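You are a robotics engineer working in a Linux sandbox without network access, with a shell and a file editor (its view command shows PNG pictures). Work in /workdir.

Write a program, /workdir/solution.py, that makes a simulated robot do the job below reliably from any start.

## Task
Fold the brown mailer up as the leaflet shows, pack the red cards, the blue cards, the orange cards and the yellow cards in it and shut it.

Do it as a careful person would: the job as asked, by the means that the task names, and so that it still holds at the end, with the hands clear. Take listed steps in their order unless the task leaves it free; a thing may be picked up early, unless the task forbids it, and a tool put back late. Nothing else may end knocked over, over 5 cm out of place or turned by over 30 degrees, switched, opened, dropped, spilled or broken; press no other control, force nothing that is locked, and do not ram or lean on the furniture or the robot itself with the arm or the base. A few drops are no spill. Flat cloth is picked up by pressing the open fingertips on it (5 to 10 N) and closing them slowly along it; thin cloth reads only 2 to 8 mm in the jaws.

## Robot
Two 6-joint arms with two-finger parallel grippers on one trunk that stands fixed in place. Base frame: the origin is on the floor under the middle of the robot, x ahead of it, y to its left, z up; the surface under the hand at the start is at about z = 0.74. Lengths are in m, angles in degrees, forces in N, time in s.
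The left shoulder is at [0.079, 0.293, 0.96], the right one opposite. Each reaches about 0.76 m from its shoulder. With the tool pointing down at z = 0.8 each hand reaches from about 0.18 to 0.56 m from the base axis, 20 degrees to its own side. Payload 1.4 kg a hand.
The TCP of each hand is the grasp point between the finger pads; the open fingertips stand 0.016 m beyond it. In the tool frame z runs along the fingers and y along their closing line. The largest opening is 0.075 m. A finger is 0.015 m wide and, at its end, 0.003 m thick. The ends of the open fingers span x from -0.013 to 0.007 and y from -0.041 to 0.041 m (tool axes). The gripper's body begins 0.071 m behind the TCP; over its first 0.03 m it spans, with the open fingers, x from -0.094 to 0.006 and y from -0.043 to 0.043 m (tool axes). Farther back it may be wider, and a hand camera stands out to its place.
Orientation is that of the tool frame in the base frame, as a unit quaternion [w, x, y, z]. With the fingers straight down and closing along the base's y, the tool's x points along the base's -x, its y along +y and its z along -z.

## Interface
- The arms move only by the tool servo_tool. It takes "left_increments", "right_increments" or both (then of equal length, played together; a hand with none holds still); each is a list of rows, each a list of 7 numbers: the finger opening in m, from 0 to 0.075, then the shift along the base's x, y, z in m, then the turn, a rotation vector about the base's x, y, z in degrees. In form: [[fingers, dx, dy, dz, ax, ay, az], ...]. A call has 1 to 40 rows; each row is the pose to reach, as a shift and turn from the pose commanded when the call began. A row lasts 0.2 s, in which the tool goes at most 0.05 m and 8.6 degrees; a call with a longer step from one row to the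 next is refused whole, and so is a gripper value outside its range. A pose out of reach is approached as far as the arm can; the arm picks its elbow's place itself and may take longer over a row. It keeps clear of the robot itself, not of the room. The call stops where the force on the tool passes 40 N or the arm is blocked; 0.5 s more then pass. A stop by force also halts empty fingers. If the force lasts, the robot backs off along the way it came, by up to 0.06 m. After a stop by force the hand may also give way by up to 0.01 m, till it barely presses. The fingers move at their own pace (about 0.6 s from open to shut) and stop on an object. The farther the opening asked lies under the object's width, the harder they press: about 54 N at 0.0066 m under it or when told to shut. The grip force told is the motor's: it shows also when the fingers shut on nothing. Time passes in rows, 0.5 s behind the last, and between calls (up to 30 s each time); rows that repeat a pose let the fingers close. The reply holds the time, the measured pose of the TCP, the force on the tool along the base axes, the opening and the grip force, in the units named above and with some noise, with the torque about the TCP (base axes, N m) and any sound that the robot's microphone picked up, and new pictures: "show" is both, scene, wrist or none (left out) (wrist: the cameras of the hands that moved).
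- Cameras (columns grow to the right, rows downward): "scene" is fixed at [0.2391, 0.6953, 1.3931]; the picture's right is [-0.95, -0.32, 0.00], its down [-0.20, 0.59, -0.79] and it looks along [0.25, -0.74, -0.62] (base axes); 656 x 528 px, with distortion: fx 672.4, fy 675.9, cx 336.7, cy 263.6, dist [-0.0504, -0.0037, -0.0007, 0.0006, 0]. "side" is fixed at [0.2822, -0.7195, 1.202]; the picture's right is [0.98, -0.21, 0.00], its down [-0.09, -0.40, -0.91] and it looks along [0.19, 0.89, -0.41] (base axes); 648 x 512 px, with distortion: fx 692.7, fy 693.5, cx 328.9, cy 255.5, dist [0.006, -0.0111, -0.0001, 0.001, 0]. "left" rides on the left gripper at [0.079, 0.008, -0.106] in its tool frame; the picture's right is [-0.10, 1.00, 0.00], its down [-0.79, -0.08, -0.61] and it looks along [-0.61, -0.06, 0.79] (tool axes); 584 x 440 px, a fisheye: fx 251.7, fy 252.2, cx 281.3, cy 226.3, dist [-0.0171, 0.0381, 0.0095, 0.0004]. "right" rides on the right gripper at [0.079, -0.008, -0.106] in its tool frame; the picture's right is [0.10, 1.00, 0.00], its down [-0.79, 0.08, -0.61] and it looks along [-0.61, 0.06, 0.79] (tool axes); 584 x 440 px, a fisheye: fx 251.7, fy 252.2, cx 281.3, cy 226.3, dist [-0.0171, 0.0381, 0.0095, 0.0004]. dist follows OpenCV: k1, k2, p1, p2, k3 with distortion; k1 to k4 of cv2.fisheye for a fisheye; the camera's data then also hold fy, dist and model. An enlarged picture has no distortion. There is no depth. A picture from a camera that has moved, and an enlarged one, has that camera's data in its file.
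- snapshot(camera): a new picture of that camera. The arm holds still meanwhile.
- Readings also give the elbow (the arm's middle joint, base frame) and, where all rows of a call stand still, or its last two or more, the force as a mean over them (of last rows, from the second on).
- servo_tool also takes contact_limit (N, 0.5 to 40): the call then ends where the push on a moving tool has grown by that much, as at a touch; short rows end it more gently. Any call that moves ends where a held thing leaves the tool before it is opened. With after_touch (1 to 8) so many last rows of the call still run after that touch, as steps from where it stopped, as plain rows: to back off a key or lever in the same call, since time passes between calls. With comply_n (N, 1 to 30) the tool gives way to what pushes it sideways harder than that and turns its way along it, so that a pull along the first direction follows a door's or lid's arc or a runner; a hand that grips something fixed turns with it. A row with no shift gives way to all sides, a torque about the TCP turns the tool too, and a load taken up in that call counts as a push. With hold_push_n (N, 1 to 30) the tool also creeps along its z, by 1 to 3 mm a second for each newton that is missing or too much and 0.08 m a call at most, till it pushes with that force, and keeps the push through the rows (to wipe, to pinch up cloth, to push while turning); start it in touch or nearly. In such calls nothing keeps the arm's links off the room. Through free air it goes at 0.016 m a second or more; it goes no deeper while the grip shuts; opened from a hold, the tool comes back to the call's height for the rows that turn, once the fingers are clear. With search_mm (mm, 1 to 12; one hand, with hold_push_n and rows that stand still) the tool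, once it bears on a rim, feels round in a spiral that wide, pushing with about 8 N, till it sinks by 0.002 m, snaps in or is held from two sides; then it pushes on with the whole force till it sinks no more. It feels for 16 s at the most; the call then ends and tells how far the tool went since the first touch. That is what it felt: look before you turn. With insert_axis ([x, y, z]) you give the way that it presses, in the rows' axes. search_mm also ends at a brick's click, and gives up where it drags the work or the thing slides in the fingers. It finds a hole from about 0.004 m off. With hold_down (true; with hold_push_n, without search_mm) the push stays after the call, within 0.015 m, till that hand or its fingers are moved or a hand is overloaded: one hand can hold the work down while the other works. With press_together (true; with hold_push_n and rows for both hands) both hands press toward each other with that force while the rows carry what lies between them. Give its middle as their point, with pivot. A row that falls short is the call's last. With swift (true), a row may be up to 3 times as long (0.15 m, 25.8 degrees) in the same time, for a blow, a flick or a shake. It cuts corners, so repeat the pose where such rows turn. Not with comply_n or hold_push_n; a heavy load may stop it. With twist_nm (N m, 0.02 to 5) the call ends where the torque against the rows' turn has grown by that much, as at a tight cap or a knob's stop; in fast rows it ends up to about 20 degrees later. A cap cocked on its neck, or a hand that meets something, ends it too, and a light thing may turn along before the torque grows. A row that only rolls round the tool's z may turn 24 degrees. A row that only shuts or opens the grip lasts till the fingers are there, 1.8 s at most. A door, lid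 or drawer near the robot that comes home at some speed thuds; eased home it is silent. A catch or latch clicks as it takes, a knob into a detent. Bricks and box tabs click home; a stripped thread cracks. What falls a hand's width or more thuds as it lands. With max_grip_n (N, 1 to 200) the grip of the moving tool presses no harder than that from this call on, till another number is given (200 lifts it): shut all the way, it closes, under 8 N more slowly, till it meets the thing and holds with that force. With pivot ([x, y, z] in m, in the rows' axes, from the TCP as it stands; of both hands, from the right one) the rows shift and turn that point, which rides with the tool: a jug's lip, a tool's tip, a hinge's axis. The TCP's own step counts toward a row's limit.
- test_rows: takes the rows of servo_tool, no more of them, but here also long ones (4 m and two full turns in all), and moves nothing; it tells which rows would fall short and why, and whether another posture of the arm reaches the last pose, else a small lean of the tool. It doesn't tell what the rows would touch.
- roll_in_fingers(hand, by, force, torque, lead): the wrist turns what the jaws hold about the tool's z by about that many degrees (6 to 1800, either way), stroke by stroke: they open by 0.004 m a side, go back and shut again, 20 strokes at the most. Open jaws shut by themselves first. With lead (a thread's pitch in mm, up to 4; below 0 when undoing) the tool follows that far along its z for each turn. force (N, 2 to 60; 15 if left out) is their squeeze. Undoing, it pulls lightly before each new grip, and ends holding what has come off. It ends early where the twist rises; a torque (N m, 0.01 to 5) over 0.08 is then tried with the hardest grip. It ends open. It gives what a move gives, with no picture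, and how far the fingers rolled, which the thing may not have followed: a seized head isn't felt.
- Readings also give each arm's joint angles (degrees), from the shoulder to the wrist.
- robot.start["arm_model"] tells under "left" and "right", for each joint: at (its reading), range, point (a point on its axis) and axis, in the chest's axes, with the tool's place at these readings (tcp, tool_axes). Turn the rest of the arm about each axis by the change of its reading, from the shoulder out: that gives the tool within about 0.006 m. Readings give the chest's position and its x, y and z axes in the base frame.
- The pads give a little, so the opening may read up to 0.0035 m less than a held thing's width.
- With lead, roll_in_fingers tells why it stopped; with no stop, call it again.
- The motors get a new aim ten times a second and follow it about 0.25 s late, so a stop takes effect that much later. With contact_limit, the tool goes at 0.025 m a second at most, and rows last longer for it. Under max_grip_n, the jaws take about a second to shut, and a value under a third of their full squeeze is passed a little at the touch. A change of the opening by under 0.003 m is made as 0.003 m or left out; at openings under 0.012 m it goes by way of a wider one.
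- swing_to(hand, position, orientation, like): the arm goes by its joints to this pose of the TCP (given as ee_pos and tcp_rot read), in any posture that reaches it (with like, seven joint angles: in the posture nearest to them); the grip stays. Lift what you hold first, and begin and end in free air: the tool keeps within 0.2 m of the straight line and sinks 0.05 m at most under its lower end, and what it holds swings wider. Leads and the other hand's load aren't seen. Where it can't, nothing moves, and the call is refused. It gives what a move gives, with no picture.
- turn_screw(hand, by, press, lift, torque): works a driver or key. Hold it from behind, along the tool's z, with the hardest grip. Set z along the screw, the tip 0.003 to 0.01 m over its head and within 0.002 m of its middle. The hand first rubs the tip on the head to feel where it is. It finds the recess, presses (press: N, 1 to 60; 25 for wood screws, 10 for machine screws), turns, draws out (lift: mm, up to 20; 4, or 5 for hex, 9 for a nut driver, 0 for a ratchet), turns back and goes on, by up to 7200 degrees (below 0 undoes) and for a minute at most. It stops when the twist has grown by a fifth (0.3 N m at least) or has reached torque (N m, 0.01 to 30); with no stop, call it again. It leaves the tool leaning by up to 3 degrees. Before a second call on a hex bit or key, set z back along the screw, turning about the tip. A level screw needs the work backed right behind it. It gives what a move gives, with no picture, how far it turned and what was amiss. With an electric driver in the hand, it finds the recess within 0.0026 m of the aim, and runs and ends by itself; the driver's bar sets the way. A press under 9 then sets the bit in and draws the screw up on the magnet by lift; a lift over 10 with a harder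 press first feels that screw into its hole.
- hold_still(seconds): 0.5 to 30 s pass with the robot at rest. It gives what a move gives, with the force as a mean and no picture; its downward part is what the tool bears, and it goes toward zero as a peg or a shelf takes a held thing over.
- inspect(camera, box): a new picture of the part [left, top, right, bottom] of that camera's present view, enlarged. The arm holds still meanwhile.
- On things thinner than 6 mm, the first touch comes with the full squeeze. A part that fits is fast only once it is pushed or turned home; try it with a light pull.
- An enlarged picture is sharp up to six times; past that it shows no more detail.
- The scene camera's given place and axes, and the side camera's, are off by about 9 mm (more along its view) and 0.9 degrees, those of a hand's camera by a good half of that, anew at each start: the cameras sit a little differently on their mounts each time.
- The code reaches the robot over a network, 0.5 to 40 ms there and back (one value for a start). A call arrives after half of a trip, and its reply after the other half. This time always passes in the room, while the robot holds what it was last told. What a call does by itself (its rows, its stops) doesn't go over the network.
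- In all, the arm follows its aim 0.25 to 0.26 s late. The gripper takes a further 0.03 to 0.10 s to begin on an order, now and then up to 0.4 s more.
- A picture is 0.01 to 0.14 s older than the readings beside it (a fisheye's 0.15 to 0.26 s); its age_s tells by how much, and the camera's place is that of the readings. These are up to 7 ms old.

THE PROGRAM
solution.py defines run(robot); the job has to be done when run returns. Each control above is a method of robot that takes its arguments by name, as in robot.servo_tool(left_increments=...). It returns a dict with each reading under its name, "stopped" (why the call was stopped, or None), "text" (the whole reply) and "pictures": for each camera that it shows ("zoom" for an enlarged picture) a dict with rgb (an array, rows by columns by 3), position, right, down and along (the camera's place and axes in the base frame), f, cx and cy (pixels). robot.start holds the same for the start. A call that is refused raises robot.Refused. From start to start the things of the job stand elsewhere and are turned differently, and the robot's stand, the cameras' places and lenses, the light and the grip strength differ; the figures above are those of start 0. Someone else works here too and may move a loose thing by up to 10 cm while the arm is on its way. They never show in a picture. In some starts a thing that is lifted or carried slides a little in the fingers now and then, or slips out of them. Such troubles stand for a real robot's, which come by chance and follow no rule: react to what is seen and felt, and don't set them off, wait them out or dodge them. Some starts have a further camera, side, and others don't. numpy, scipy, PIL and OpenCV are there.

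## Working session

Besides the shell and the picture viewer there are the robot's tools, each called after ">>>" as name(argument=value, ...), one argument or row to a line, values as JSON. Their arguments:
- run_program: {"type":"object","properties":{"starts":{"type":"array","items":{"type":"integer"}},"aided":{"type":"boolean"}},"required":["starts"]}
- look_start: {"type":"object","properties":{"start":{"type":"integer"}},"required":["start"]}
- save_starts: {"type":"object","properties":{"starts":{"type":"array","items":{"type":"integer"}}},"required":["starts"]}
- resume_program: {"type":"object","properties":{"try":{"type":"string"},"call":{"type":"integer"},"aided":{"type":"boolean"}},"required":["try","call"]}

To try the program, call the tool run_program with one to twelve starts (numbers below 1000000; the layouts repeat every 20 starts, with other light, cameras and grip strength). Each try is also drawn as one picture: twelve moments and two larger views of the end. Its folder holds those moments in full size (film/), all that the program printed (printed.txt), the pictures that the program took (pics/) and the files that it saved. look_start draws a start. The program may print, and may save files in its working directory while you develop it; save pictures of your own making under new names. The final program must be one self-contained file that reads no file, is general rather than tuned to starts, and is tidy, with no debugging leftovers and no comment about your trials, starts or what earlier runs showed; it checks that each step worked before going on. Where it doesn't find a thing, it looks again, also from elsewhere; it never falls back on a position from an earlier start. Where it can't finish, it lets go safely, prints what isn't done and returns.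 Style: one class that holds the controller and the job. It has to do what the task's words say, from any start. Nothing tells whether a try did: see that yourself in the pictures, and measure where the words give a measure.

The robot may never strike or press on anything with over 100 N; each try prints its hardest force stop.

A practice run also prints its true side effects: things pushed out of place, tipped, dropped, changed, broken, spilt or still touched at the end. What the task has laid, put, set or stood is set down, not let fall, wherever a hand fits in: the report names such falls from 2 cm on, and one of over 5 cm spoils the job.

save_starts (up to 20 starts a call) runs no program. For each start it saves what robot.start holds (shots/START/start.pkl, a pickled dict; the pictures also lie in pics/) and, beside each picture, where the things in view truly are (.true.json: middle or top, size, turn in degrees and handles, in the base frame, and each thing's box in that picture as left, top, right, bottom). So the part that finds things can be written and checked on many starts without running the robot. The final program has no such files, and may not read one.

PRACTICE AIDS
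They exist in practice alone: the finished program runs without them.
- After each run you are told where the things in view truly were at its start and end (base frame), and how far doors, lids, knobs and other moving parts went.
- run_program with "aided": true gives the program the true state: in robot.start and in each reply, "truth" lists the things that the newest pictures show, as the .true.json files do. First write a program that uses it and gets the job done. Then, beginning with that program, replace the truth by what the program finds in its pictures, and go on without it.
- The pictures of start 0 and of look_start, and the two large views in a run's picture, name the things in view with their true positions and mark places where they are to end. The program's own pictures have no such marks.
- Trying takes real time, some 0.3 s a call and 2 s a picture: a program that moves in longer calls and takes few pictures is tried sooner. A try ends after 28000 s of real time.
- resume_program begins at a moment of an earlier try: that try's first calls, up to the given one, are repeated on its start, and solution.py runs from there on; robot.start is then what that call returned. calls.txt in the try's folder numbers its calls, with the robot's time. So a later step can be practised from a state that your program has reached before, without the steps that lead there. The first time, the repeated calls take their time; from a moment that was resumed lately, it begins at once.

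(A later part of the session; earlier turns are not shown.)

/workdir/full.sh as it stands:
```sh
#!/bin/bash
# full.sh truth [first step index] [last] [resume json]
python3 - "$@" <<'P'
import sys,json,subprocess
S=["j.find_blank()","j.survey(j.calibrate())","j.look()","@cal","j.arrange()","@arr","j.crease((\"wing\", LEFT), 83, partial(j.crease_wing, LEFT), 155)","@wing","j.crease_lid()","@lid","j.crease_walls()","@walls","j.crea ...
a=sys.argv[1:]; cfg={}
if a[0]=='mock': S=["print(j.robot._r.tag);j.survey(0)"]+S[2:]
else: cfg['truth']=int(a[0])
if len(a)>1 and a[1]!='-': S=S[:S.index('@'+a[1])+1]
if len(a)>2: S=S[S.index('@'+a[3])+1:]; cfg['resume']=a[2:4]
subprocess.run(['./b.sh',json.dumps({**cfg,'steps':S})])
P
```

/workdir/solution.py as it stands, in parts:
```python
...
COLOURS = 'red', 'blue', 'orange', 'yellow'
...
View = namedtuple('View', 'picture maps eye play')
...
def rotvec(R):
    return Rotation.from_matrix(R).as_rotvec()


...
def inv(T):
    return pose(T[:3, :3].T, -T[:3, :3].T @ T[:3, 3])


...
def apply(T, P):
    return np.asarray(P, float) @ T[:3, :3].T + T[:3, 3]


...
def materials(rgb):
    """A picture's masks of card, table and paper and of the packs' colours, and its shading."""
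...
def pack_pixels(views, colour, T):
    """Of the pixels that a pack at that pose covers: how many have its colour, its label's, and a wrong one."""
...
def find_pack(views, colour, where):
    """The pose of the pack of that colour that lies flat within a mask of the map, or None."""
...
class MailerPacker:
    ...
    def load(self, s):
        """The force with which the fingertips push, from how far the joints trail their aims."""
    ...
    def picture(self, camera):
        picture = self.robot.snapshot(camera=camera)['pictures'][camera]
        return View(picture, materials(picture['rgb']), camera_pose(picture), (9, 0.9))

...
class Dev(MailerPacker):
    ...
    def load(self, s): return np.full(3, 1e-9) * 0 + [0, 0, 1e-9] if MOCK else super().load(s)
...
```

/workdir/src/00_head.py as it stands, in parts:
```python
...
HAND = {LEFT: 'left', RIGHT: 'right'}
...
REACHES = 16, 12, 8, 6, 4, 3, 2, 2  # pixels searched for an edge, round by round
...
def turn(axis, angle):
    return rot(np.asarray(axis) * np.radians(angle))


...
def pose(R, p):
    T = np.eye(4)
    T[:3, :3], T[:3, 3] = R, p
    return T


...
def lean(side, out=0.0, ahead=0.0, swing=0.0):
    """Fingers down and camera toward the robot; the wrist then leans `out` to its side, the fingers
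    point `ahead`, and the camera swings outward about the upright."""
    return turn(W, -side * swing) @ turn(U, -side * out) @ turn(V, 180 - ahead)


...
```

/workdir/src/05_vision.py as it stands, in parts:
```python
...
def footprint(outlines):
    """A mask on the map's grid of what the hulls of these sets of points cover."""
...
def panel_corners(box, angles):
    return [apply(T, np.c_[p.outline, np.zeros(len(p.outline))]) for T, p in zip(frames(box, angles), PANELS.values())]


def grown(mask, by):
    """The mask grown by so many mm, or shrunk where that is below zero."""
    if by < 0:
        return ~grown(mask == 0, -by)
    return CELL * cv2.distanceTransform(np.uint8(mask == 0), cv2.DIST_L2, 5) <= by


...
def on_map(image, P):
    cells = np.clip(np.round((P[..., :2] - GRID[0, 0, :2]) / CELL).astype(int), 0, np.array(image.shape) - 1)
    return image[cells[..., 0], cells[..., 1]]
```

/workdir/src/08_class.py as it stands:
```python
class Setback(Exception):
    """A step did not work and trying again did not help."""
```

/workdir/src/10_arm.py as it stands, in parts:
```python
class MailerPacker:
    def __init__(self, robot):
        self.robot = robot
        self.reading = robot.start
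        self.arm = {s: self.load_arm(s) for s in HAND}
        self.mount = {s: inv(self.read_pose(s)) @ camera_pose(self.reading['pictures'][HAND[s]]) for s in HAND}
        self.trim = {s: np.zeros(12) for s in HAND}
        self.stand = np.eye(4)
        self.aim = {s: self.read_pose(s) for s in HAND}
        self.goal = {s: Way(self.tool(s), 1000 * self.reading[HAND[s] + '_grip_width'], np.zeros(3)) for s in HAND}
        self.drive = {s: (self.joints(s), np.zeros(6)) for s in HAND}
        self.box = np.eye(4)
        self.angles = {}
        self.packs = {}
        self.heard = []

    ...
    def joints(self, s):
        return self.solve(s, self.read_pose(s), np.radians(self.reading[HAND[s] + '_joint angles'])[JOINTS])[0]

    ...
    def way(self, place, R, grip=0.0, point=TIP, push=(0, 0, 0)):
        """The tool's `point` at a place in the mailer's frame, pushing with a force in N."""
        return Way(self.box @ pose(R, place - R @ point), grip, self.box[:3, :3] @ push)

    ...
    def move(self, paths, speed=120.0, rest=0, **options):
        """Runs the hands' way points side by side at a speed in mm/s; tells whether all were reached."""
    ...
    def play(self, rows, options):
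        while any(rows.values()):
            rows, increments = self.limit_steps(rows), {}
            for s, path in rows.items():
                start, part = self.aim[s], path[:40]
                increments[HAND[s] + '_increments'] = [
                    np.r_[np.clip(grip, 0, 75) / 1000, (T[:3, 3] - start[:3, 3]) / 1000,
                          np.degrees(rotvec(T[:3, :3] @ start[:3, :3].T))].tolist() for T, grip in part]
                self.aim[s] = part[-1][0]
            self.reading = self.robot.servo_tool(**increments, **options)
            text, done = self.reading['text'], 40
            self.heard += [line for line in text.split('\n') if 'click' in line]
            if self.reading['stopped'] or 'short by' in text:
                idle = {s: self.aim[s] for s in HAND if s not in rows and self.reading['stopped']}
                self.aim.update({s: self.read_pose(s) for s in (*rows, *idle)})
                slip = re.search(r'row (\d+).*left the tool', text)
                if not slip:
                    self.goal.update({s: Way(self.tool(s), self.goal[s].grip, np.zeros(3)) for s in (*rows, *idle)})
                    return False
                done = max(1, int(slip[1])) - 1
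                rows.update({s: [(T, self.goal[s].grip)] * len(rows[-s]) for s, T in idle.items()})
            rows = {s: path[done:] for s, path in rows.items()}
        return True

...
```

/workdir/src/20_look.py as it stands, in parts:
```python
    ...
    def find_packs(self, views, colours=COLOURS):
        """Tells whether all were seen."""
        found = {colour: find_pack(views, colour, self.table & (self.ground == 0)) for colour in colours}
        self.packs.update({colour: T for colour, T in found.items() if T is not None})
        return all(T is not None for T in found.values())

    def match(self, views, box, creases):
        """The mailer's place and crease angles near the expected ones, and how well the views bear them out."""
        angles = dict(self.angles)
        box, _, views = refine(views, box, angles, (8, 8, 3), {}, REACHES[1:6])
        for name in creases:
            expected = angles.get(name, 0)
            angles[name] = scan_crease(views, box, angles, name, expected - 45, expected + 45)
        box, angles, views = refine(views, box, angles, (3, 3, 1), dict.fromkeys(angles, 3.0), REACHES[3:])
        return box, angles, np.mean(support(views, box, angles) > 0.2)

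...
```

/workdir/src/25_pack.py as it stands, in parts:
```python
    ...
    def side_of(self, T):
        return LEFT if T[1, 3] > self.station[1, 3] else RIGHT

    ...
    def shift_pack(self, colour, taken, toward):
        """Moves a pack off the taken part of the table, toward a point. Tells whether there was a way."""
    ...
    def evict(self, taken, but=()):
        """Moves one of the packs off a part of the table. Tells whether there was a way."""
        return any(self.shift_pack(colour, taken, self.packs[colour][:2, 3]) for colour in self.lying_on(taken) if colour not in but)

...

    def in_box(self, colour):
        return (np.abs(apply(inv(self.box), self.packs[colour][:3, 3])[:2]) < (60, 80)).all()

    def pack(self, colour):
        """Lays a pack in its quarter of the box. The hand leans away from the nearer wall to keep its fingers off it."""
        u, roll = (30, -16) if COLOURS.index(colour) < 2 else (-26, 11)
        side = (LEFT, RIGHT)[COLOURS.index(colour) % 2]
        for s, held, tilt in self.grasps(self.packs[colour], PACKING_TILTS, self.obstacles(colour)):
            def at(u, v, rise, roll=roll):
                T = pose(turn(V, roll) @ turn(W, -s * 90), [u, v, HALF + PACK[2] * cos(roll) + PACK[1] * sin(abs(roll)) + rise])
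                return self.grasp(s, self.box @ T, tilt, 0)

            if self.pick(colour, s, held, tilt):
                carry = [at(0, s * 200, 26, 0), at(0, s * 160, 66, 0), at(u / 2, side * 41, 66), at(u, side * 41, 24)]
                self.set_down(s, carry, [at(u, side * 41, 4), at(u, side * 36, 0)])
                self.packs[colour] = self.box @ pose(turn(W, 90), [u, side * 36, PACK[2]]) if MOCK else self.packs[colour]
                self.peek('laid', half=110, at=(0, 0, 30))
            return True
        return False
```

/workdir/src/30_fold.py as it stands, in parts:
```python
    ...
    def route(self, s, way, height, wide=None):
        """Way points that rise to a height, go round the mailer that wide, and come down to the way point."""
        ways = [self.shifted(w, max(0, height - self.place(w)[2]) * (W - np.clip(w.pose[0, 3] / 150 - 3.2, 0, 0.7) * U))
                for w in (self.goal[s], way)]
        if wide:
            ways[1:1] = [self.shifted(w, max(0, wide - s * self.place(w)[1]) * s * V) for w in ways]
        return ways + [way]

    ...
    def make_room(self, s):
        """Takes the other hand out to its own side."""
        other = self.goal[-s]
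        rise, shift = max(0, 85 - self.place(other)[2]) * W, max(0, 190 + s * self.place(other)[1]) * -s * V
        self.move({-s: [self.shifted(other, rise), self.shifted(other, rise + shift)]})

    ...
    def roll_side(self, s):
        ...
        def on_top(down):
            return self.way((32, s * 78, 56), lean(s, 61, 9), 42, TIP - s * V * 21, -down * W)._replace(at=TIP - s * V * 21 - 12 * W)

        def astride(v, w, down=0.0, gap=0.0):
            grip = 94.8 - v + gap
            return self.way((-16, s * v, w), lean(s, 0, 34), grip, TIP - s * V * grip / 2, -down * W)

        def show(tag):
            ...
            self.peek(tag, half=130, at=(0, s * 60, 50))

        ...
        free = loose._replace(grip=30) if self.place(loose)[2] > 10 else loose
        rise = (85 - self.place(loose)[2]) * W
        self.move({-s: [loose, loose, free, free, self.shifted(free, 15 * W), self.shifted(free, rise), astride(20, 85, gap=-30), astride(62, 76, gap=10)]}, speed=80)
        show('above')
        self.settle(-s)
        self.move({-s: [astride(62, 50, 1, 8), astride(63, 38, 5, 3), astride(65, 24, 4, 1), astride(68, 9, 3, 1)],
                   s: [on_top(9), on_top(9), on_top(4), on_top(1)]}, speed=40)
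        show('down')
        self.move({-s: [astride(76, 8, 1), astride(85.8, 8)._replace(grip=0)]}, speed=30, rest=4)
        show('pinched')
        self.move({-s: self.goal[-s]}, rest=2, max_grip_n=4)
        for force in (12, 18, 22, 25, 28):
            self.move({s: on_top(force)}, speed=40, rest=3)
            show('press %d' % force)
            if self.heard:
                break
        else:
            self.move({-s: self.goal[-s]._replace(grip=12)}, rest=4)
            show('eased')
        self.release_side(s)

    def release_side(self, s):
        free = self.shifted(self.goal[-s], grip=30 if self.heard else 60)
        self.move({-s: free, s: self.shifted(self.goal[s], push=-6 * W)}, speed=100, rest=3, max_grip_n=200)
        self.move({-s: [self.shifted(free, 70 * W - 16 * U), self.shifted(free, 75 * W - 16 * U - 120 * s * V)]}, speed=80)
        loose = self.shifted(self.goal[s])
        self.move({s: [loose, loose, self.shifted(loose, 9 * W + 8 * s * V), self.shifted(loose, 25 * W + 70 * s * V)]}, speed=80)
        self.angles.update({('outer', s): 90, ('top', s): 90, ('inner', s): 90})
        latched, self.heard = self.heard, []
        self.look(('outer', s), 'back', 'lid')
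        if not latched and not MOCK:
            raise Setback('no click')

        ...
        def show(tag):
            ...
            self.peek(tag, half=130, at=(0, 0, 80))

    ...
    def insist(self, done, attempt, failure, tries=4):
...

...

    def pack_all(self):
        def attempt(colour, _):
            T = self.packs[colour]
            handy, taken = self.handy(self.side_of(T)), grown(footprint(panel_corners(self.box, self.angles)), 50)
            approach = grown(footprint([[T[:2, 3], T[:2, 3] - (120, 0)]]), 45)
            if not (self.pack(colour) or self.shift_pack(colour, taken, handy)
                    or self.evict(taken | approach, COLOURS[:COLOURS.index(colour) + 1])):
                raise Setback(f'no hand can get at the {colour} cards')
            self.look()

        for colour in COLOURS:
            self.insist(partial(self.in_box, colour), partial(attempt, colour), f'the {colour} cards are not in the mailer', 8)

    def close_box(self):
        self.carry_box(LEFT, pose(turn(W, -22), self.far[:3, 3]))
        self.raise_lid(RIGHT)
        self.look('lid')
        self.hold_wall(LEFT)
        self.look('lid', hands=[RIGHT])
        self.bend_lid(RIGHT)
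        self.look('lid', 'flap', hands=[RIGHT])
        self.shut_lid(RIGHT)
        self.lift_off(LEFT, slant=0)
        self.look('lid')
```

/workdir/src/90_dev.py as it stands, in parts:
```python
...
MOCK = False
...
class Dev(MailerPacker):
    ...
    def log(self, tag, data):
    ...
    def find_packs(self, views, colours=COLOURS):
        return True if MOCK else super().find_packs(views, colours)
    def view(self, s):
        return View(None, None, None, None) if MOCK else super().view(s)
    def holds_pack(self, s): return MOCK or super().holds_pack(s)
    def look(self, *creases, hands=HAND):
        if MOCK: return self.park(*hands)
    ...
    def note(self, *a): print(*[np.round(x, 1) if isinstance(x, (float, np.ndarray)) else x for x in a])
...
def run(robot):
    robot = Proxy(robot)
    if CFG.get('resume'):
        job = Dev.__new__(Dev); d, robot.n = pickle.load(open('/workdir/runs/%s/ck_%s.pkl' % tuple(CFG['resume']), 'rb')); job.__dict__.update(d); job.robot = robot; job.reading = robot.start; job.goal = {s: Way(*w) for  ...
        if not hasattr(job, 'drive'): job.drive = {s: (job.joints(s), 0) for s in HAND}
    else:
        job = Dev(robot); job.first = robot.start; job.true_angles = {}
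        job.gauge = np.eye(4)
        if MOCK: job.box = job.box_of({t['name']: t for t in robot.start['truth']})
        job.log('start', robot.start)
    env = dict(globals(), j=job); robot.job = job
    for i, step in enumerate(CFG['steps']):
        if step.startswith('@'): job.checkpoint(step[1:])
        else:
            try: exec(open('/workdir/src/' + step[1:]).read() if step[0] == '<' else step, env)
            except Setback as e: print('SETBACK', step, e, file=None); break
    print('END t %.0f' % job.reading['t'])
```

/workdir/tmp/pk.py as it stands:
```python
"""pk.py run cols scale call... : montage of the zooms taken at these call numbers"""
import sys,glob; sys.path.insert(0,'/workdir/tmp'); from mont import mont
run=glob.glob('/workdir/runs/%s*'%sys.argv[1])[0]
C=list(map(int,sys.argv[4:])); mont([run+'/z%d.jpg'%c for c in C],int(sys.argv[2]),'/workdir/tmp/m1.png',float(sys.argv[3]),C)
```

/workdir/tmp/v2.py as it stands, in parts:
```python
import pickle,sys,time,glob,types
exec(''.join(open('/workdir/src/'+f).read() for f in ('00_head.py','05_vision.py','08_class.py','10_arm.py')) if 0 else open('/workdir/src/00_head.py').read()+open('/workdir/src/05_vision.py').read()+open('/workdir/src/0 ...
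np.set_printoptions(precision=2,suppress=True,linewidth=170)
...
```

```bash
cd /workdir; head -42 runs/085_start5/printed.txt | cut -c1-260; python3 tmp/pk.py 085 3 0.62 640 641 665 666 671 672
```

```text
  B feL -1/0.0(0,-1) 9/0.0(0,-2) 17=13/0.0(2,-2) 23/0.3(2,-3) 29/1.0(2,-3) 41=36/0.2(1,-4) 48/0.8(2,-3) 60/0.5(1,-3) 71=64/0.7(1,-2) 83/0.2(1,-2) 93/0.4(1,0) 104=96/0.4(1,-1) 116/0.6(2,-4) 128/0.6(2,-4) 137=132/0.7(1,-3) 143/0.6(1,-3) 150/0.4(1,-2)
#396 t629 pressed: feL 145 off [0.3 0. ] 0.0 tilt 0
#406 look 0.57 at [384. -21.] -0 err [-0.5 -0.4] 0.1 lid -71 front 86 feL 87(+0)
  B beL 9/0.2(1,-1) 17/0.5(1,-1) 26=27/0.8(1,-1) 37/0.7(0,-1) 49/0.5(1,-1) 58=56/0.4(1,-3) 67/0.0(1,-3) 76/0.0(1,-3) 86=83/0.0(1,-4) 97/0.0(3,-3) 110/0.0(0,-3) 122=119/0.0(-1,-1) 132/0.0(-1,-0) 140/0.0(-1,-1) 146=141/0.0(-1,0) 151/0.0(-0,1)
#433 t694 pressed: beL 146 off [0.1 0. ] 0.0 tilt 0
#443 look 0.59 at [385. -21.] -1 err [-0.5 -1. ] -0.2 back 65 lid -71 beL 87(+1)
  B feR -4/0.3(0,1) 6/0.7(-0,1) 17=14/1.1(-0,1) 27/1.7(0,1) 40/1.4(-1,3) 53=48/1.8(-1,3) 71/0.9(-2,3) 84/0.9(0,2) 98=91/0.4(1,2) 111/0.3(2,3) 124/0.2(3,5) 133=130/0.3(2,3) 140/0.5(1,4) 148/0.3(2,2) 154=149/0.4(1,3)
#469 t759 pressed:  off [-0.  -0.1] 0.0 tilt 0
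#479 look 0.61 at [385. -22.] -0 err [-0.2 -2.2] -0.1 lid -71 front 85 feR 89(+3)
  B beR 9/0.2(-1,-1) 22/0.3(-1,0) 32=32/0.5(-1,-0) 45/0.5(-1,1) 56/0.6(-1,0) 67=66/0.4(-1,1) 77/0.6(-0,1) 89/0.3(0,1) 100=99/0.0(0,2) 112/0.0(-2,1) 123/0.0(-2,-0) 132=131/0.0(-2,-0) 139/0.0(-2,-1) 143/0.0(-3,-1) 148=147/0.0(-2,-0) 152/0.0(-3,-1)
#506 t825 pressed: beR 151 off [-0.  -0.1] 0.0 tilt 0
#516 look 0.61 at [385. -22.] -0 err [-0.3 -1.7] -0.1 back 65 lid -72 beR 90(+2)
== checkpoint ears call 516
ear grip 2.0
#523 t877 ear held: back 90 off [0.9 0.9] 0.3 tilt 0
  B oR 6/2.1(-1,-7) 18/2.3(1,-3) 32=23,11,21/1.4(1,-0) 45/1.4(-1,-1) 58/1.1(-1,-1) 68=64,6,14/0.9(-0,-1) 73/0.8(0,-0) 79/0.3(0,-0) 84=81,5,13/0.0(1,0)
[ 28.2 -99.1  81.2] [-0.4 -0.   0.3] [20.9 95.7 23.1] 2.0 []
#539 t892 risen:  off [-0.1  3. ] -0.5 tilt 0
[ 26.6 -74.4  50.9] [ 0.3 -2.7 -7.7] [21.1 95.8 22.9] 2.2 []
#542 t896 over: beL 91 iR 21 oR 89 tR 98 off [-4.9  6.3] -3.7 tilt 0
[ 26.4 -74.7  51.1] [ 0.4 -2.4 -7.9] [-16.  -62.3  76.4] 42.0 []
#545 t902 above: flap 101 front 86 off [-5.   6.1] -3.6 tilt 0
[ 30.3 -76.8  54.9] [ 0.1 -0.8 -0.6] [-17.2 -64.3  13.3] 26.6 []
#548 t905 down: back 87 iR 63 off [-5.   3.3] -3.1 tilt 0
[ 30.8 -76.5  56.4] [ 0.1 -0.8 -1. ] [-15.2 -85.6  14.8] 8.4 []
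#551 t907 pinched: back 84 iR 110 tR 70 off [-6.   0.5] -0.5 tilt 0
[ 30.8 -77.8  52. ] [  0.2  -0.8 -11.8] [-15.  -85.7  14.7] 9.2 []
#555 t910 press 12: iR 107 tR 73 off [-6.1  0.3] -0.5 tilt 0
NOTE 556 ['heard: click, click']
[ 30.3 -78.2  49.7] [  0.3  -0.9 -17.8] [-14.9 -85.8  14.6] 9.2 ['heard: click, click']
#558 t912 press 18: back 87 iR 100 tR 81 off [-6.1  0.2] -0.5 tilt 0
#567 look 0.55 at [381. -22.] -1 err [ 0.2 -0.4] -0.1 back 89 lid -72 iR 96(-6) oR 90(-8) tR 84(+7)
== checkpoint side1 call 567
  B oL 9/0.9(-1,4) 20/1.3(-1,2) 33=23,12,27/1.4(1,1) 46/1.3(1,1) 59/1.0(0,1) 68=65,6,19/1.1(1,2) 74/1.3(2,3) 81/0.7(0,1) 86=84,6,18/0.7(1,2)
[29.1 95.2 83.3] [-0.1 -0.7 -0.3] [-17.4 -31.2   2.7] 0.0 []
#585 t945 risen:  off [ 0.1 -0.1] -0.1 tilt 0
[28.5 75.3 49.5] [-0.3  2.6 -7.2] [-17.3 -31.    2.7] 0.0 []
#588 t948 over: feL 89 iL 31 oL 87 tL 91 off [0.1 0.1] -0.1 tilt 0
[28.3 76.5 49.6] [-0.   1.8 -7.6] [-16.9  62.3  76.7] 42.3 []
#591 t955 above:  off [0.7 0.5] 0.1 tilt 1
[32.4 78.2 53.8] [-0.2  0.4 -0.4] [-16.8  67.    8.6] 28.6 []
#595 t960 down: iL 64 oL 89 tL 96 off [2.9 1.8] 1.0 tilt 0
```

View /workdir/tmp/m1.png

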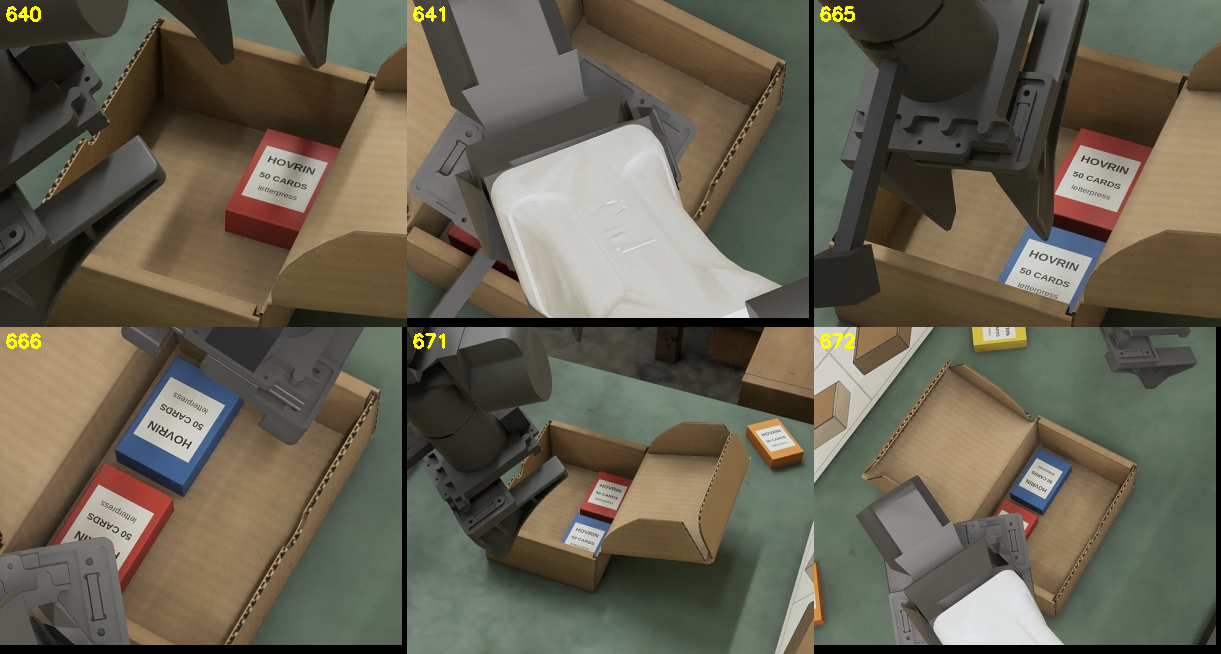

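```bash
cd /workdir; ls runs/085_start5/*.pkl | sed 's#.*/##' | tr '\n' ' '; cat > tmp/fp.py <<'P'
import sys,pickle,glob; sys.path.insert(0,'/workdir')
from solution import *
run=sys.argv[1]; ck=pickle.load(open(sys.argv[3],'rb'))[0]
f=glob.glob('/workdir/runs/%s*/log_%s_look.pkl'%(run,sys.argv[2]))[0]
vs,box,ang,_=pickle.load(open(f,'rb'))
views=[View(p,materials(p['rgb']),e,pl) for p,e,pl in vs]
where=ck['table']&(ck['ground']==0)
for c in COLOURS:
    T=find_pack(views,c,where); print(c, None if T is None else (apply(inv(box),T[:3,3]), np.degrees(rotvec(T[:3,:3])[2]), pack_pixels(views,c,T)))
ims=[cv2.resize(v.picture['rgb'][...,::-1],(584,440)) for v in views]
ms=[cv2.resize(np.uint8(np.dstack([v.maps['blue']*255,v.maps['paper']*120+v.maps['yellow']*255,v.maps['red']*255+v.maps['card']*60+v.maps['orange']*160])),(584,440)) for v in views]
cv2.imwrite('tmp/m1.png',cv2.resize(np.vstack([np.hstack(ims),np.hstack(ms)]),None,fx=.8,fy=.8))
P
python3 tmp/fp.py 085 670 runs/085_start5/ck_side2.pkl
```

```text
ck_ears.pkl ck_side1.pkl ck_side2.pkl log_404_look.pkl log_406_truth.pkl log_441_look.pkl log_443_truth.pkl log_477_look.pkl log_479_truth.pkl log_514_look.pkl log_516_truth.pkl log_565_look.pkl log_567_truth.pkl log_624_look.pkl log_626_truth.pkl log_645_look.pkl log_647_truth.pkl log_670_look.pkl log_672_truth.pkl log_679_look.pkl log_681_truth.pkl log_688_look.pkl log_690_truth.pkl log_697_look.pkl log_699_truth.pkl log_706_look.pkl log_708_truth.pkl log_715_look.pkl log_717_truth.pkl log_724_look.pkl log_726_truth.pkl log_733_look.pkl log_735_truth.pkl red (array([32.6, 31.9,  7.5]), np.float64(92.08226290258267), array([1242.6,  679.9,  699.1]))
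blue None
orange (array([194. , 214.8,   7.5]), np.float64(131.47162569825164), array([1259.8,  691. ,  404.5]))
yellow (array([ 186.6, -198.4,    7.5]), np.float64(36.08403438958864), array([1751.3, 1109. ,  393.7]))
```

View /workdir/tmp/m1.png

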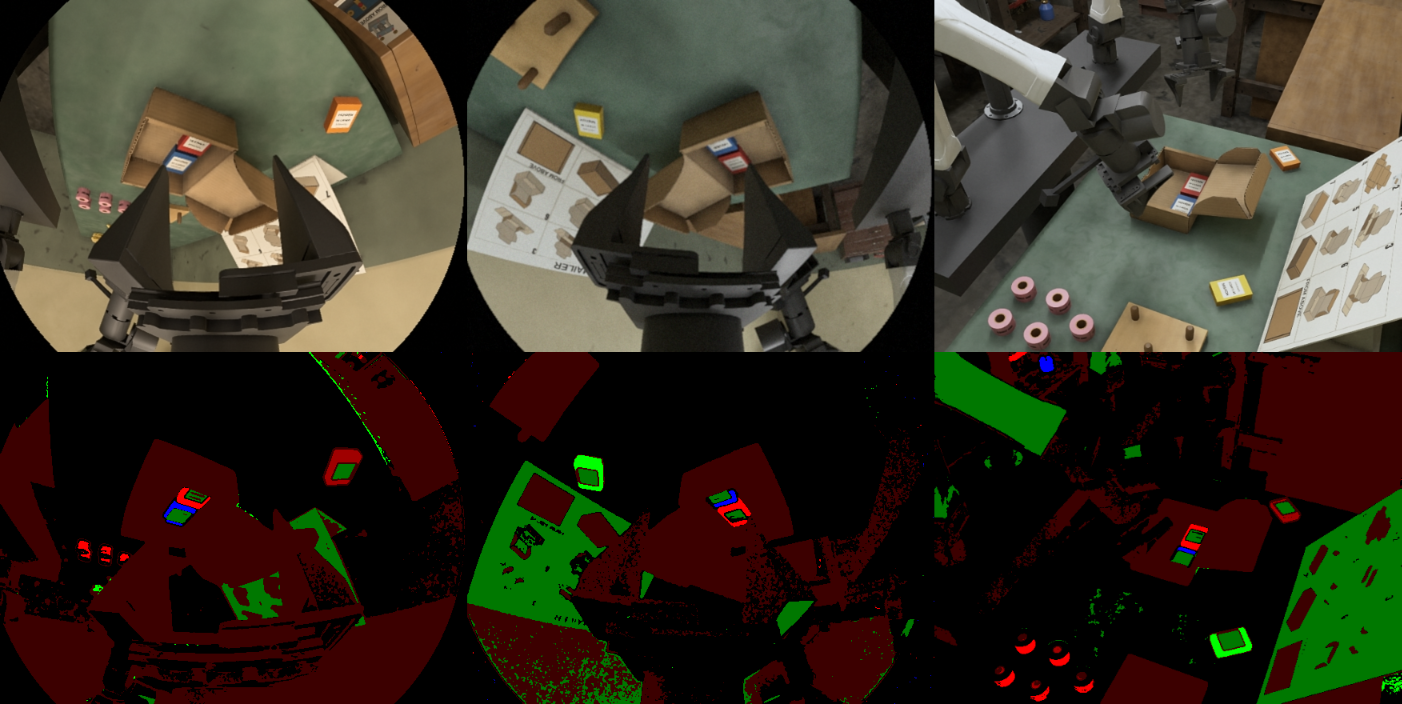

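```bash
cd /workdir; python3 - <<'P'
p='src/30_fold.py'; t=open(p).read()
old=t[t.index("        self.move({-s: [astride(76, 8, 1), astride(85.8, 8)"):t.index("        self.release_side(s)\n")]
new='''        self.move({-s: [astride(76, 8, 1), astride(84.3, 8)]}, speed=30, rest=4)
        show('pinched')
        for force, grip in ((14, 10.5), (20, 10.5), (25, 10.5), (30, 10.5), (8, 0), (26, 12), (31, 12)):
            self.move({s: on_top(force), -s: self.goal[-s]._replace(grip=grip)}, speed=60, rest=3)
            show('press %d' % force)
            if len(self.heard) > 1:
                break
'''
t=t.replace(old,new)
t=t.replace('''        self.angles.update({('outer', s): 90, ('top', s): 90, ('inner', s): 90})
        latched, self.heard = self.heard, []
        self.look(('outer', s), 'back', 'lid')
''','''        self.locked.update({(name, s): 90 for name in ('outer', 'top', 'inner', 'front ear', 'back ear')}, front=90, back=90)
        self.angles.update(self.locked)
        latched, self.heard = self.heard, []
        self.look('lid')
''')
old=t[t.index("    def pack_all(self):"):t.index("    def close_box(self):")]
new='''    def pack_all(self):
        def attempt(colour, _):
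            T = self.packs[colour]
            handy, taken = self.handy(self.side_of(T)), grown(footprint(panel_corners(self.box, self.angles)), 50)
            approach = grown(footprint([[T[:2, 3], T[:2, 3] - (120, 0)]]), 45)
            if not (self.pack(colour) or self.shift_pack(colour, taken, handy) or self.evict(taken | approach, [colour])):
                raise Setback(f'no hand can get at the {colour} cards')
            self.look()

        for colour in COLOURS:
            self.insist(lambda: colour in self.packed, partial(attempt, colour), f'the {colour} cards are not in the mailer', 8)

'''
t=t.replace(old,new)
open(p,'w').write(t)

p='src/10_arm.py'; t=open(p).read()
t=t.replace("self.heard += [line for line in text.split('\\n') if 'click' in line]","self.heard += re.findall('click', text)")
open(p,'w').write(t)

p='src/08_class.py'; t=open(p).read()
p='src/10_arm.py'; t=open(p).read()
t=t.replace("        self.packs = {}\n","        self.locked = {}\n        self.packs = {}\n        self.packed = {}\n")
open(p,'w').write(t)

p='src/20_look.py'; t=open(p).read()
t=t.replace("dict.fromkeys(angles, 3.0), REACHES[3:])","{name: 3.0 for name in angles if name not in self.locked}, REACHES[3:])")
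t=t.replace("for colour in colours}\n        self.packs.update","for colour in colours if colour not in self.packed}\n        self.packs.update")
open(p,'w').write(t)

p='src/25_pack.py'; t=open(p).read()
old=t[t.index("    def in_box(self, colour):"):t.index("    def pack(self, colour):")]
new='''    def look_inside(self, s):
        """Finds the packs in the box from right above it."""
        self.make_room(s)
        self.move({s: self.route(s, self.way((-20, 0, 235), lean(s, 0, 0, 25), 75, self.mount[s][:3, 3]), 115)}, rest=1)
        view, floor = self.view(s), footprint(panel_corners(self.box, {})[:1]) > 0
        self.log('inside', ([(view.picture, view.eye, view.play)], self.box, dict(self.angles), ()))
        for colour in COLOURS:
            T = None if MOCK else find_pack([view], colour, floor)
            if T is not None and on_map(floor, T[:3, 3]):
                self.packed[colour] = inv(self.box) @ T
                self.packs.pop(colour, None)
        self.note('inside', *[(c, T[:2, 3].round().tolist(), round(np.degrees(np.arctan(-T[0, 0] / T[1, 0])))) for c, T in self.packed.items()])

'''
t=t.replace(old,new)
old=t[t.index("                self.packs[colour] = self.box @ pose(turn(W, 90)"):t.index("            return True\n        return False\n\n\n") if "            return True\n        return False\n\n\n" in t else t.rindex("            return True")]
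t=t.replace(old,"                self.look_inside(s)\n                if MOCK: self.packed[colour] = self.packs.pop(colour)\n")
open(p,'w').write(t)
p='src/90_dev.py'; t=open(p).read()
t=t.replace("        if not hasattr(job, 'drive'): job.drive = {s: (job.joints(s), 0) for s in HAND}\n","        for k in ('locked', 'packed'): job.__dict__.setdefault(k, {})\n")
open(p,'w').write(t)
P
tail -22 src/25_pack.py; ./full.sh 2 end 085_start5 ears
```

```text
            if T is not None and on_map(floor, T[:3, 3]):
                self.packed[colour] = inv(self.box) @ T
                self.packs.pop(colour, None)
        self.note('inside', *[(c, T[:2, 3].round().tolist(), round(np.degrees(np.arctan(-T[0, 0] / T[1, 0])))) for c, T in self.packed.items()])

    def pack(self, colour):
        """Lays a pack in its quarter of the box. The hand leans away from the nearer wall to keep its fingers off it."""
        u, roll = (30, -16) if COLOURS.index(colour) < 2 else (-26, 11)
        side = (LEFT, RIGHT)[COLOURS.index(colour) % 2]
        for s, held, tilt in self.grasps(self.packs[colour], PACKING_TILTS, self.obstacles(colour)):
            def at(u, v, rise, roll=roll):
                T = pose(turn(V, roll) @ turn(W, -s * 90), [u, v, HALF + PACK[2] * cos(roll) + PACK[1] * sin(abs(roll)) + rise])
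                return self.grasp(s, self.box @ T, tilt, 0)

            if self.pick(colour, s, held, tilt):
                carry = [at(0, s * 200, 26, 0), at(0, s * 160, 66, 0), at(u / 2, side * 41, 66), at(u, side * 41, 24)]
                self.set_down(s, carry, [at(u, side * 41, 4), at(u, side * 36, 0)])
                self.look_inside(s)
                if MOCK: self.packed[colour] = self.packs.pop(colour)
            return True
        return False
```

>>> resume_program(
  try="085_start5",
  call=516,
  aided=true,
)

```text
start 5: the program ran to its end; ended at 998 s after 130 calls; force stops 1, the hardest at 40 N; side effects: none; picture: runs/086_start5/film.png
truly, at the start (base frame, m): brown mailer middle [0.296, 0.005, 0.741], turned -88.0 degrees; red cards middle [0.421, 0.218, 0.749], turned 1.0 degrees; brown mailer inside top [0.3, 0.005, 0.743], turned -88.0 degrees; blue cards middle [0.458, -0.214, 0.749], turned -128.0 degrees; orange cards middle [0.586, 0.201, 0.749], turned 42.0 degrees; yellow cards middle [0.581, -0.212, 0.749], turned 127.0 degrees; pink ticket roll middle [0.31, -0.432, 0.755], turned -15.0 degrees; pink ticket roll middle [0.238, -0.433, 0.755], turned -65.0 degrees; pink ticket roll middle [0.372, -0.388, 0.755], turned 10.0 degrees; pink ticket roll middle [0.306, -0.358, 0.755], turned -40.0 degrees; pink ticket roll middle [0.234, -0.36, 0.755], turned -90.0 degrees; peg stand middle [0.497, -0.39, 0.767], turned -90.0 degrees; brown mailer left inner wall middle [0.291, 0.192, 0.741], turned to 0.0 degrees (shut 90.0, open 0.0); brown mailer right inner wall middle [0.301, -0.182, 0.741], turned to 0.0 degrees (shut 90.0, open 0.0); brown mailer left wall top middle [0.292, 0.16, 0.741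], turned to 0.0 degrees (shut 90.0, open 0.0); brown mailer right wall top middle [0.3, -0.15, 0.741], turned to 0.0 degrees (shut 90.0, open 0.0)
truly, at the end (base frame, m): brown mailer middle [0.4, -0.145, 0.741], turned -92.0 degrees; red cards middle [0.5, 0.22, 0.749], turned 16.0 degrees; brown mailer inside top [0.404, -0.145, 0.743], turned -92.0 degrees; blue cards middle [0.496, -0.261, 0.749], turned -30.0 degrees; orange cards middle [0.586, 0.201, 0.749], turned 42.0 degrees; yellow cards middle [0.581, -0.212, 0.749], turned 127.0 degrees; brown mailer right wall top middle [0.397, -0.235, 0.799], turned to 93.6 degrees (shut 90.0, open 0.0); brown mailer front wall middle [0.335, -0.143, 0.77], turned to 88.1 degrees (shut 90.0, open 0.0); brown mailer right front ear middle [0.36, -0.234, 0.77], turned to 89.5 degrees (shut 90.0, open 0.0); brown mailer right inner wall middle [0.397, -0.231, 0.771], turned to 85.6 degrees (shut 90.0, open 0.0); brown mailer right outer wall middle [0.396, -0.239, 0.771], turned to 89.5 degrees (shut 90.0, open 0.0); brown mailer right back ear middle [0.433, -0.236, 0.77], turned to 89.5 degrees (shut 90.0, open 0.0); brown mailer back wall middle [0.465, -0.147, 0.771], turned to 87.9 degrees (shut 90.0, open 0.0); brown mailer right lid wing middle [0.52, -0.229, 0.836], turned to 96.9 degrees (shut 90.0, open 0.0); brown mailer left front ear middle [0.366, -0.045, 0.77], turned to 71.9 degrees (shut 90.0, open 0.0); brown mailer lid middle [0.526, -0.15, 0.815], turned to -73.3 degrees (shut 90.0, open 0.0)
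truly, parts that move: brown mailer left inner wall turns from 90 (shut) to 0 (open) degrees: 0 at the start, 0 to 52.7 on the way, 13.7 at the end; brown mailer right inner wall turns from 90 (shut) to 0 (open) degrees: 0 at the start, 0 to 109 on the way, 85.6 at the end; brown mailer left wall top turns from 90 (shut) to 0 (open) degrees: 0 at the start, -5.9 to 12.4 on the way, -1.6 at the end; brown mailer right wall top turns from 90 (shut) to 0 (open) degrees: 0 at the start, -0.4 to 98.3 on the way, 93.6 at the end; brown mailer left front ear turns from 90 (shut) to 0 (open) degrees: -13 at the start, -13 to 145.3 on the way, 71.9 at the end; brown mailer right front ear turns from 90 (shut) to 0 (open) degrees: -13 at the start, -13 to 148.9 on the way, 89.5 at the end; brown mailer left outer wall turns from 90 (shut) to 0 (open) degrees: 0 at the start, 0 to 27.5 on the way, 5.3 at the end; brown mailer right outer wall turns from 90 (shut) to 0 (open) degrees: -0 at the start, -0 to 89.9 on the way, 89.5 at the end
3 -30.3] [-16.8 -82.9   8.9] 10.9 []
#566 t915 press 30:  off [-8.9  1. ] -0.7 tilt 0
[ 33.  -78.9  53.9] [-0.   0.  -8.2] [-16.9 -84.7   8.8] 8.7 []
#569 t918 press 8:  off [-8.9  0.9] -0.7 tilt 0
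NOTE 570 ['heard: click, click']
[ 29.6 -79.2  45.5] [  0.4  -1.  -25.6] [-16.9 -83.    7.7] 11.5 ['click', 'click']
#572 t919 press 26: back 86 iR 85 tR 95 off [-8.9  0.8] -0.7 tilt 0
#581 look 0.54 at [379. -24.] -1 err [ 2.3 -2. ] 0.4 lid -74 iR 85(+5) tR 95(-5)
== checkpoint side1 call 581
NOTE 585 ['stopped in row 2 (left hand): the force on the tool passed its limit at 40 N (the readings are from after the stop); the commanded pose is now the measured one']
  B oL 9/1.2(-4,2) 20/1.5(-1,-1) 31=13,9,23/2.2(1,1) 43/2.2(1,0) 56/1.8(-1,-0) 65=24,10,25/1.7(-2,-2) 71/2.1(-2,-2) 76/1.1(-3,-3) 80=27,8,23/1.4(-2,-4) 85/0.9(-2,-4)
[25.9 96.8 77.3] [ 0.  -1.   1.1] [-12.5 -31.7   7.7] 0.0 []
#600 t952 risen:  off [ 10.9 -83. ] -5.7 tilt 1
[19.8 89.3 35.3] [ 2.4 -5.  -7.7] [-12.8 -32.    7.6] 0.0 []
#603 t955 over: feL 73 iL 13 oL 13 tL 2 off [   7.3 -118.1] -4.3 tilt 0
[19.8 89.3 35.3] [ 2.4 -5.  -7.7] [-20.9  56.9  69. ] 42.0 []
#606 t962 above:  off [   6.9 -118.5] -3.8 tilt 0
[31.9 81.5 46.9] [-0.1 -0.6  0.9] [-24.4  55.6  14.8] 29.7 []
#612 t968 down: iL 21 oL 2 off [   4.5 -129.2] -4.3 tilt 2
NOTE 613 ['stopped in row 8 (right hand): the held thing left the tool; the commanded pose is now the measured one']
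[33.4 80.1 51.7] [-0.4 -0.3 -0.1] [-12.8  93.5   5.9] 10.4 []
#616 t971 pinched: iL 5 tL -6 off [  12.7 -115.2] -5.7 tilt 0
[27.8 85.1 34.5] [ -0.2  -0.2 -10.5] [-12.6  93.4   6.1] 10.4 []
#619 t973 press 14:  off [  12.7 -115.2] -5.7 tilt 0
[27.3 85.8 32.8] [ -0.3  -0.1 -16.7] [-12.6  93.5   6.1] 10.4 []
#622 t975 press 20:  off [  12.7 -115.2] -5.7 tilt 0
[24.7 86.1 30.2] [ -0.2   0.2 -21.7] [-12.5  93.5   6.1] 10.4 []
#625 t976 press 25:  off [  12.7 -115.2] -5.7 tilt 0
[24.2 87.2 28.5] [ -0.3   0.  -27. ] [-12.5  93.5   6.1] 10.4 []
#628 t978 press 30:  off [  12.7 -115.2] -5.7 tilt 0
[28.2 84.2 37.1] [-0.1 -0.4 -4.5] [-12.7  98.3   6.2] 0.0 []
#631 t980 press 8:  off [  11.6 -111.8] -6.0 tilt 0
[24.8 87.2 29.6] [ -0.2  -0.4 -22.9] [-9.8 92.8  8.2] 12.0 []
#634 t982 press 26:  off [  11.9 -114.3] -6.4 tilt 0
[23.4 88.  26.2] [ -0.5   0.2 -27.5] [-9.9 92.8  8.2] 12.0 []
#637 t983 press 31:  off [  11.9 -114.3] -6.4 tilt 0
#646 look 0.41 at [ 394. -148.] -2 err [ 1.6 -0.6] 0.3 lid -73(-1) feL 72(+18) iR 86(+4)
SETBACK j.build_side(LEFT,0) no click
END t 995
```

```bash
cd /workdir; head -24 runs/086_start5/printed.txt | cut -c1-220; sed -n '583,588p' runs/086_start5/calls.txt | cut -c1-200;  grep -n "^58[2-6]" runs/086_start5/calls.txt | cut -c1-250
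```

```text
ear grip 2.2
#522 t876 ear held: back 90 off [1.1 0.3] 0.8 tilt 0
  B oR 5/2.2(-1,-8) 17/2.3(2,-3) 32=22,11,20/1.6(1,-1) 46/1.1(-0,-0) 58/1.2(-1,-1) 68=65,6,14/1.1(-1,-1) 74/1.0(-0,-1) 79/0.7(-0,-0) 84=82,5,13/0.7(0,-1)
[ 27.4 -98.8  82.6] [-0.2  0.7 -0.1] [21.2 95.1 24.9] 2.2 []
#538 t891 risen:  off [0.4 1.8] -0.3 tilt 0
[ 25.7 -74.7  50.3] [ 0.5 -2.4 -7.7] [21.5 95.  24.9] 2.2 []
#541 t894 over: beL 91 iR 22 oR 88 tR 98 off [-5.3  6.1] -4.1 tilt 0
[ 25.6 -74.9  50.3] [ 0.6 -2.3 -7.8] [-14.2 -63.6  77.1] 42.0 []
#544 t900 above: flap 101 front 86 off [-5.3  6. ] -4.4 tilt 0
[ 33.  -78.5  55.3] [-0.2 -0.  -0.9] [-17.8 -66.   13.7] 26.9 []
#550 t906 down: back 87 iR 63 off [-7.9  2.3] -2.0 tilt 0
NOTE 551 ['stopped in row 5 (left hand): the held thing left the tool; the commanded pose is now the measured one']
[ 32.9 -77.7  57.2] [-0.2 -0.2 -1.3] [-17.  -82.9   8.9] 10.9 []
#554 t909 pinched: back 84 iR 109 tR 70 off [-8.9  1. ] -0.7 tilt 0
[ 32.6 -78.9  52.4] [  0.1  -0.2 -14.3] [-16.8 -82.9   8.9] 10.9 []
#557 t911 press 14:  off [-8.9  1. ] -0.7 tilt 0
[ 31.9 -78.7  50.9] [  0.3  -0.4 -20.4] [-16.8 -82.9   8.9] 10.9 []
#560 t912 press 20:  off [-8.9  1. ] -0.7 tilt 0
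[ 29.6 -79.5  48.4] [  0.7  -0.1 -25.5] [-16.8 -82.9   8.9] 10.9 []
#563 t914 press 25:  off [-8.9  1. ] -0.7 tilt 0
[ 28.6 -79.9  45.5] [  0.8  -0.3 -30.3] [-16.8 -82.9   8.9] 10.9 []
#566 t915 press 30:  off [-8.9  1. ] -0.7 tilt 0
[ 33.  -78.9  53.9] [-0.   0.  -8.2] [-16.9 -84.7   8.8] 8.7 []
#569 t918 press 8:  off [-8.9  0.9] -0.7 tilt 0
583 936.4 s servo_tool
584 940.5 s servo_tool
585 941.7 s servo_tool
586 942.9 s servo_tool
587 943.8 s servo_tool
588 944.8 s servo_tool
582:582 935.0 s servo_tool
583:583 936.4 s servo_tool
584:584 940.5 s servo_tool
585:585 941.7 s servo_tool
586:586 942.9 s servo_tool
```

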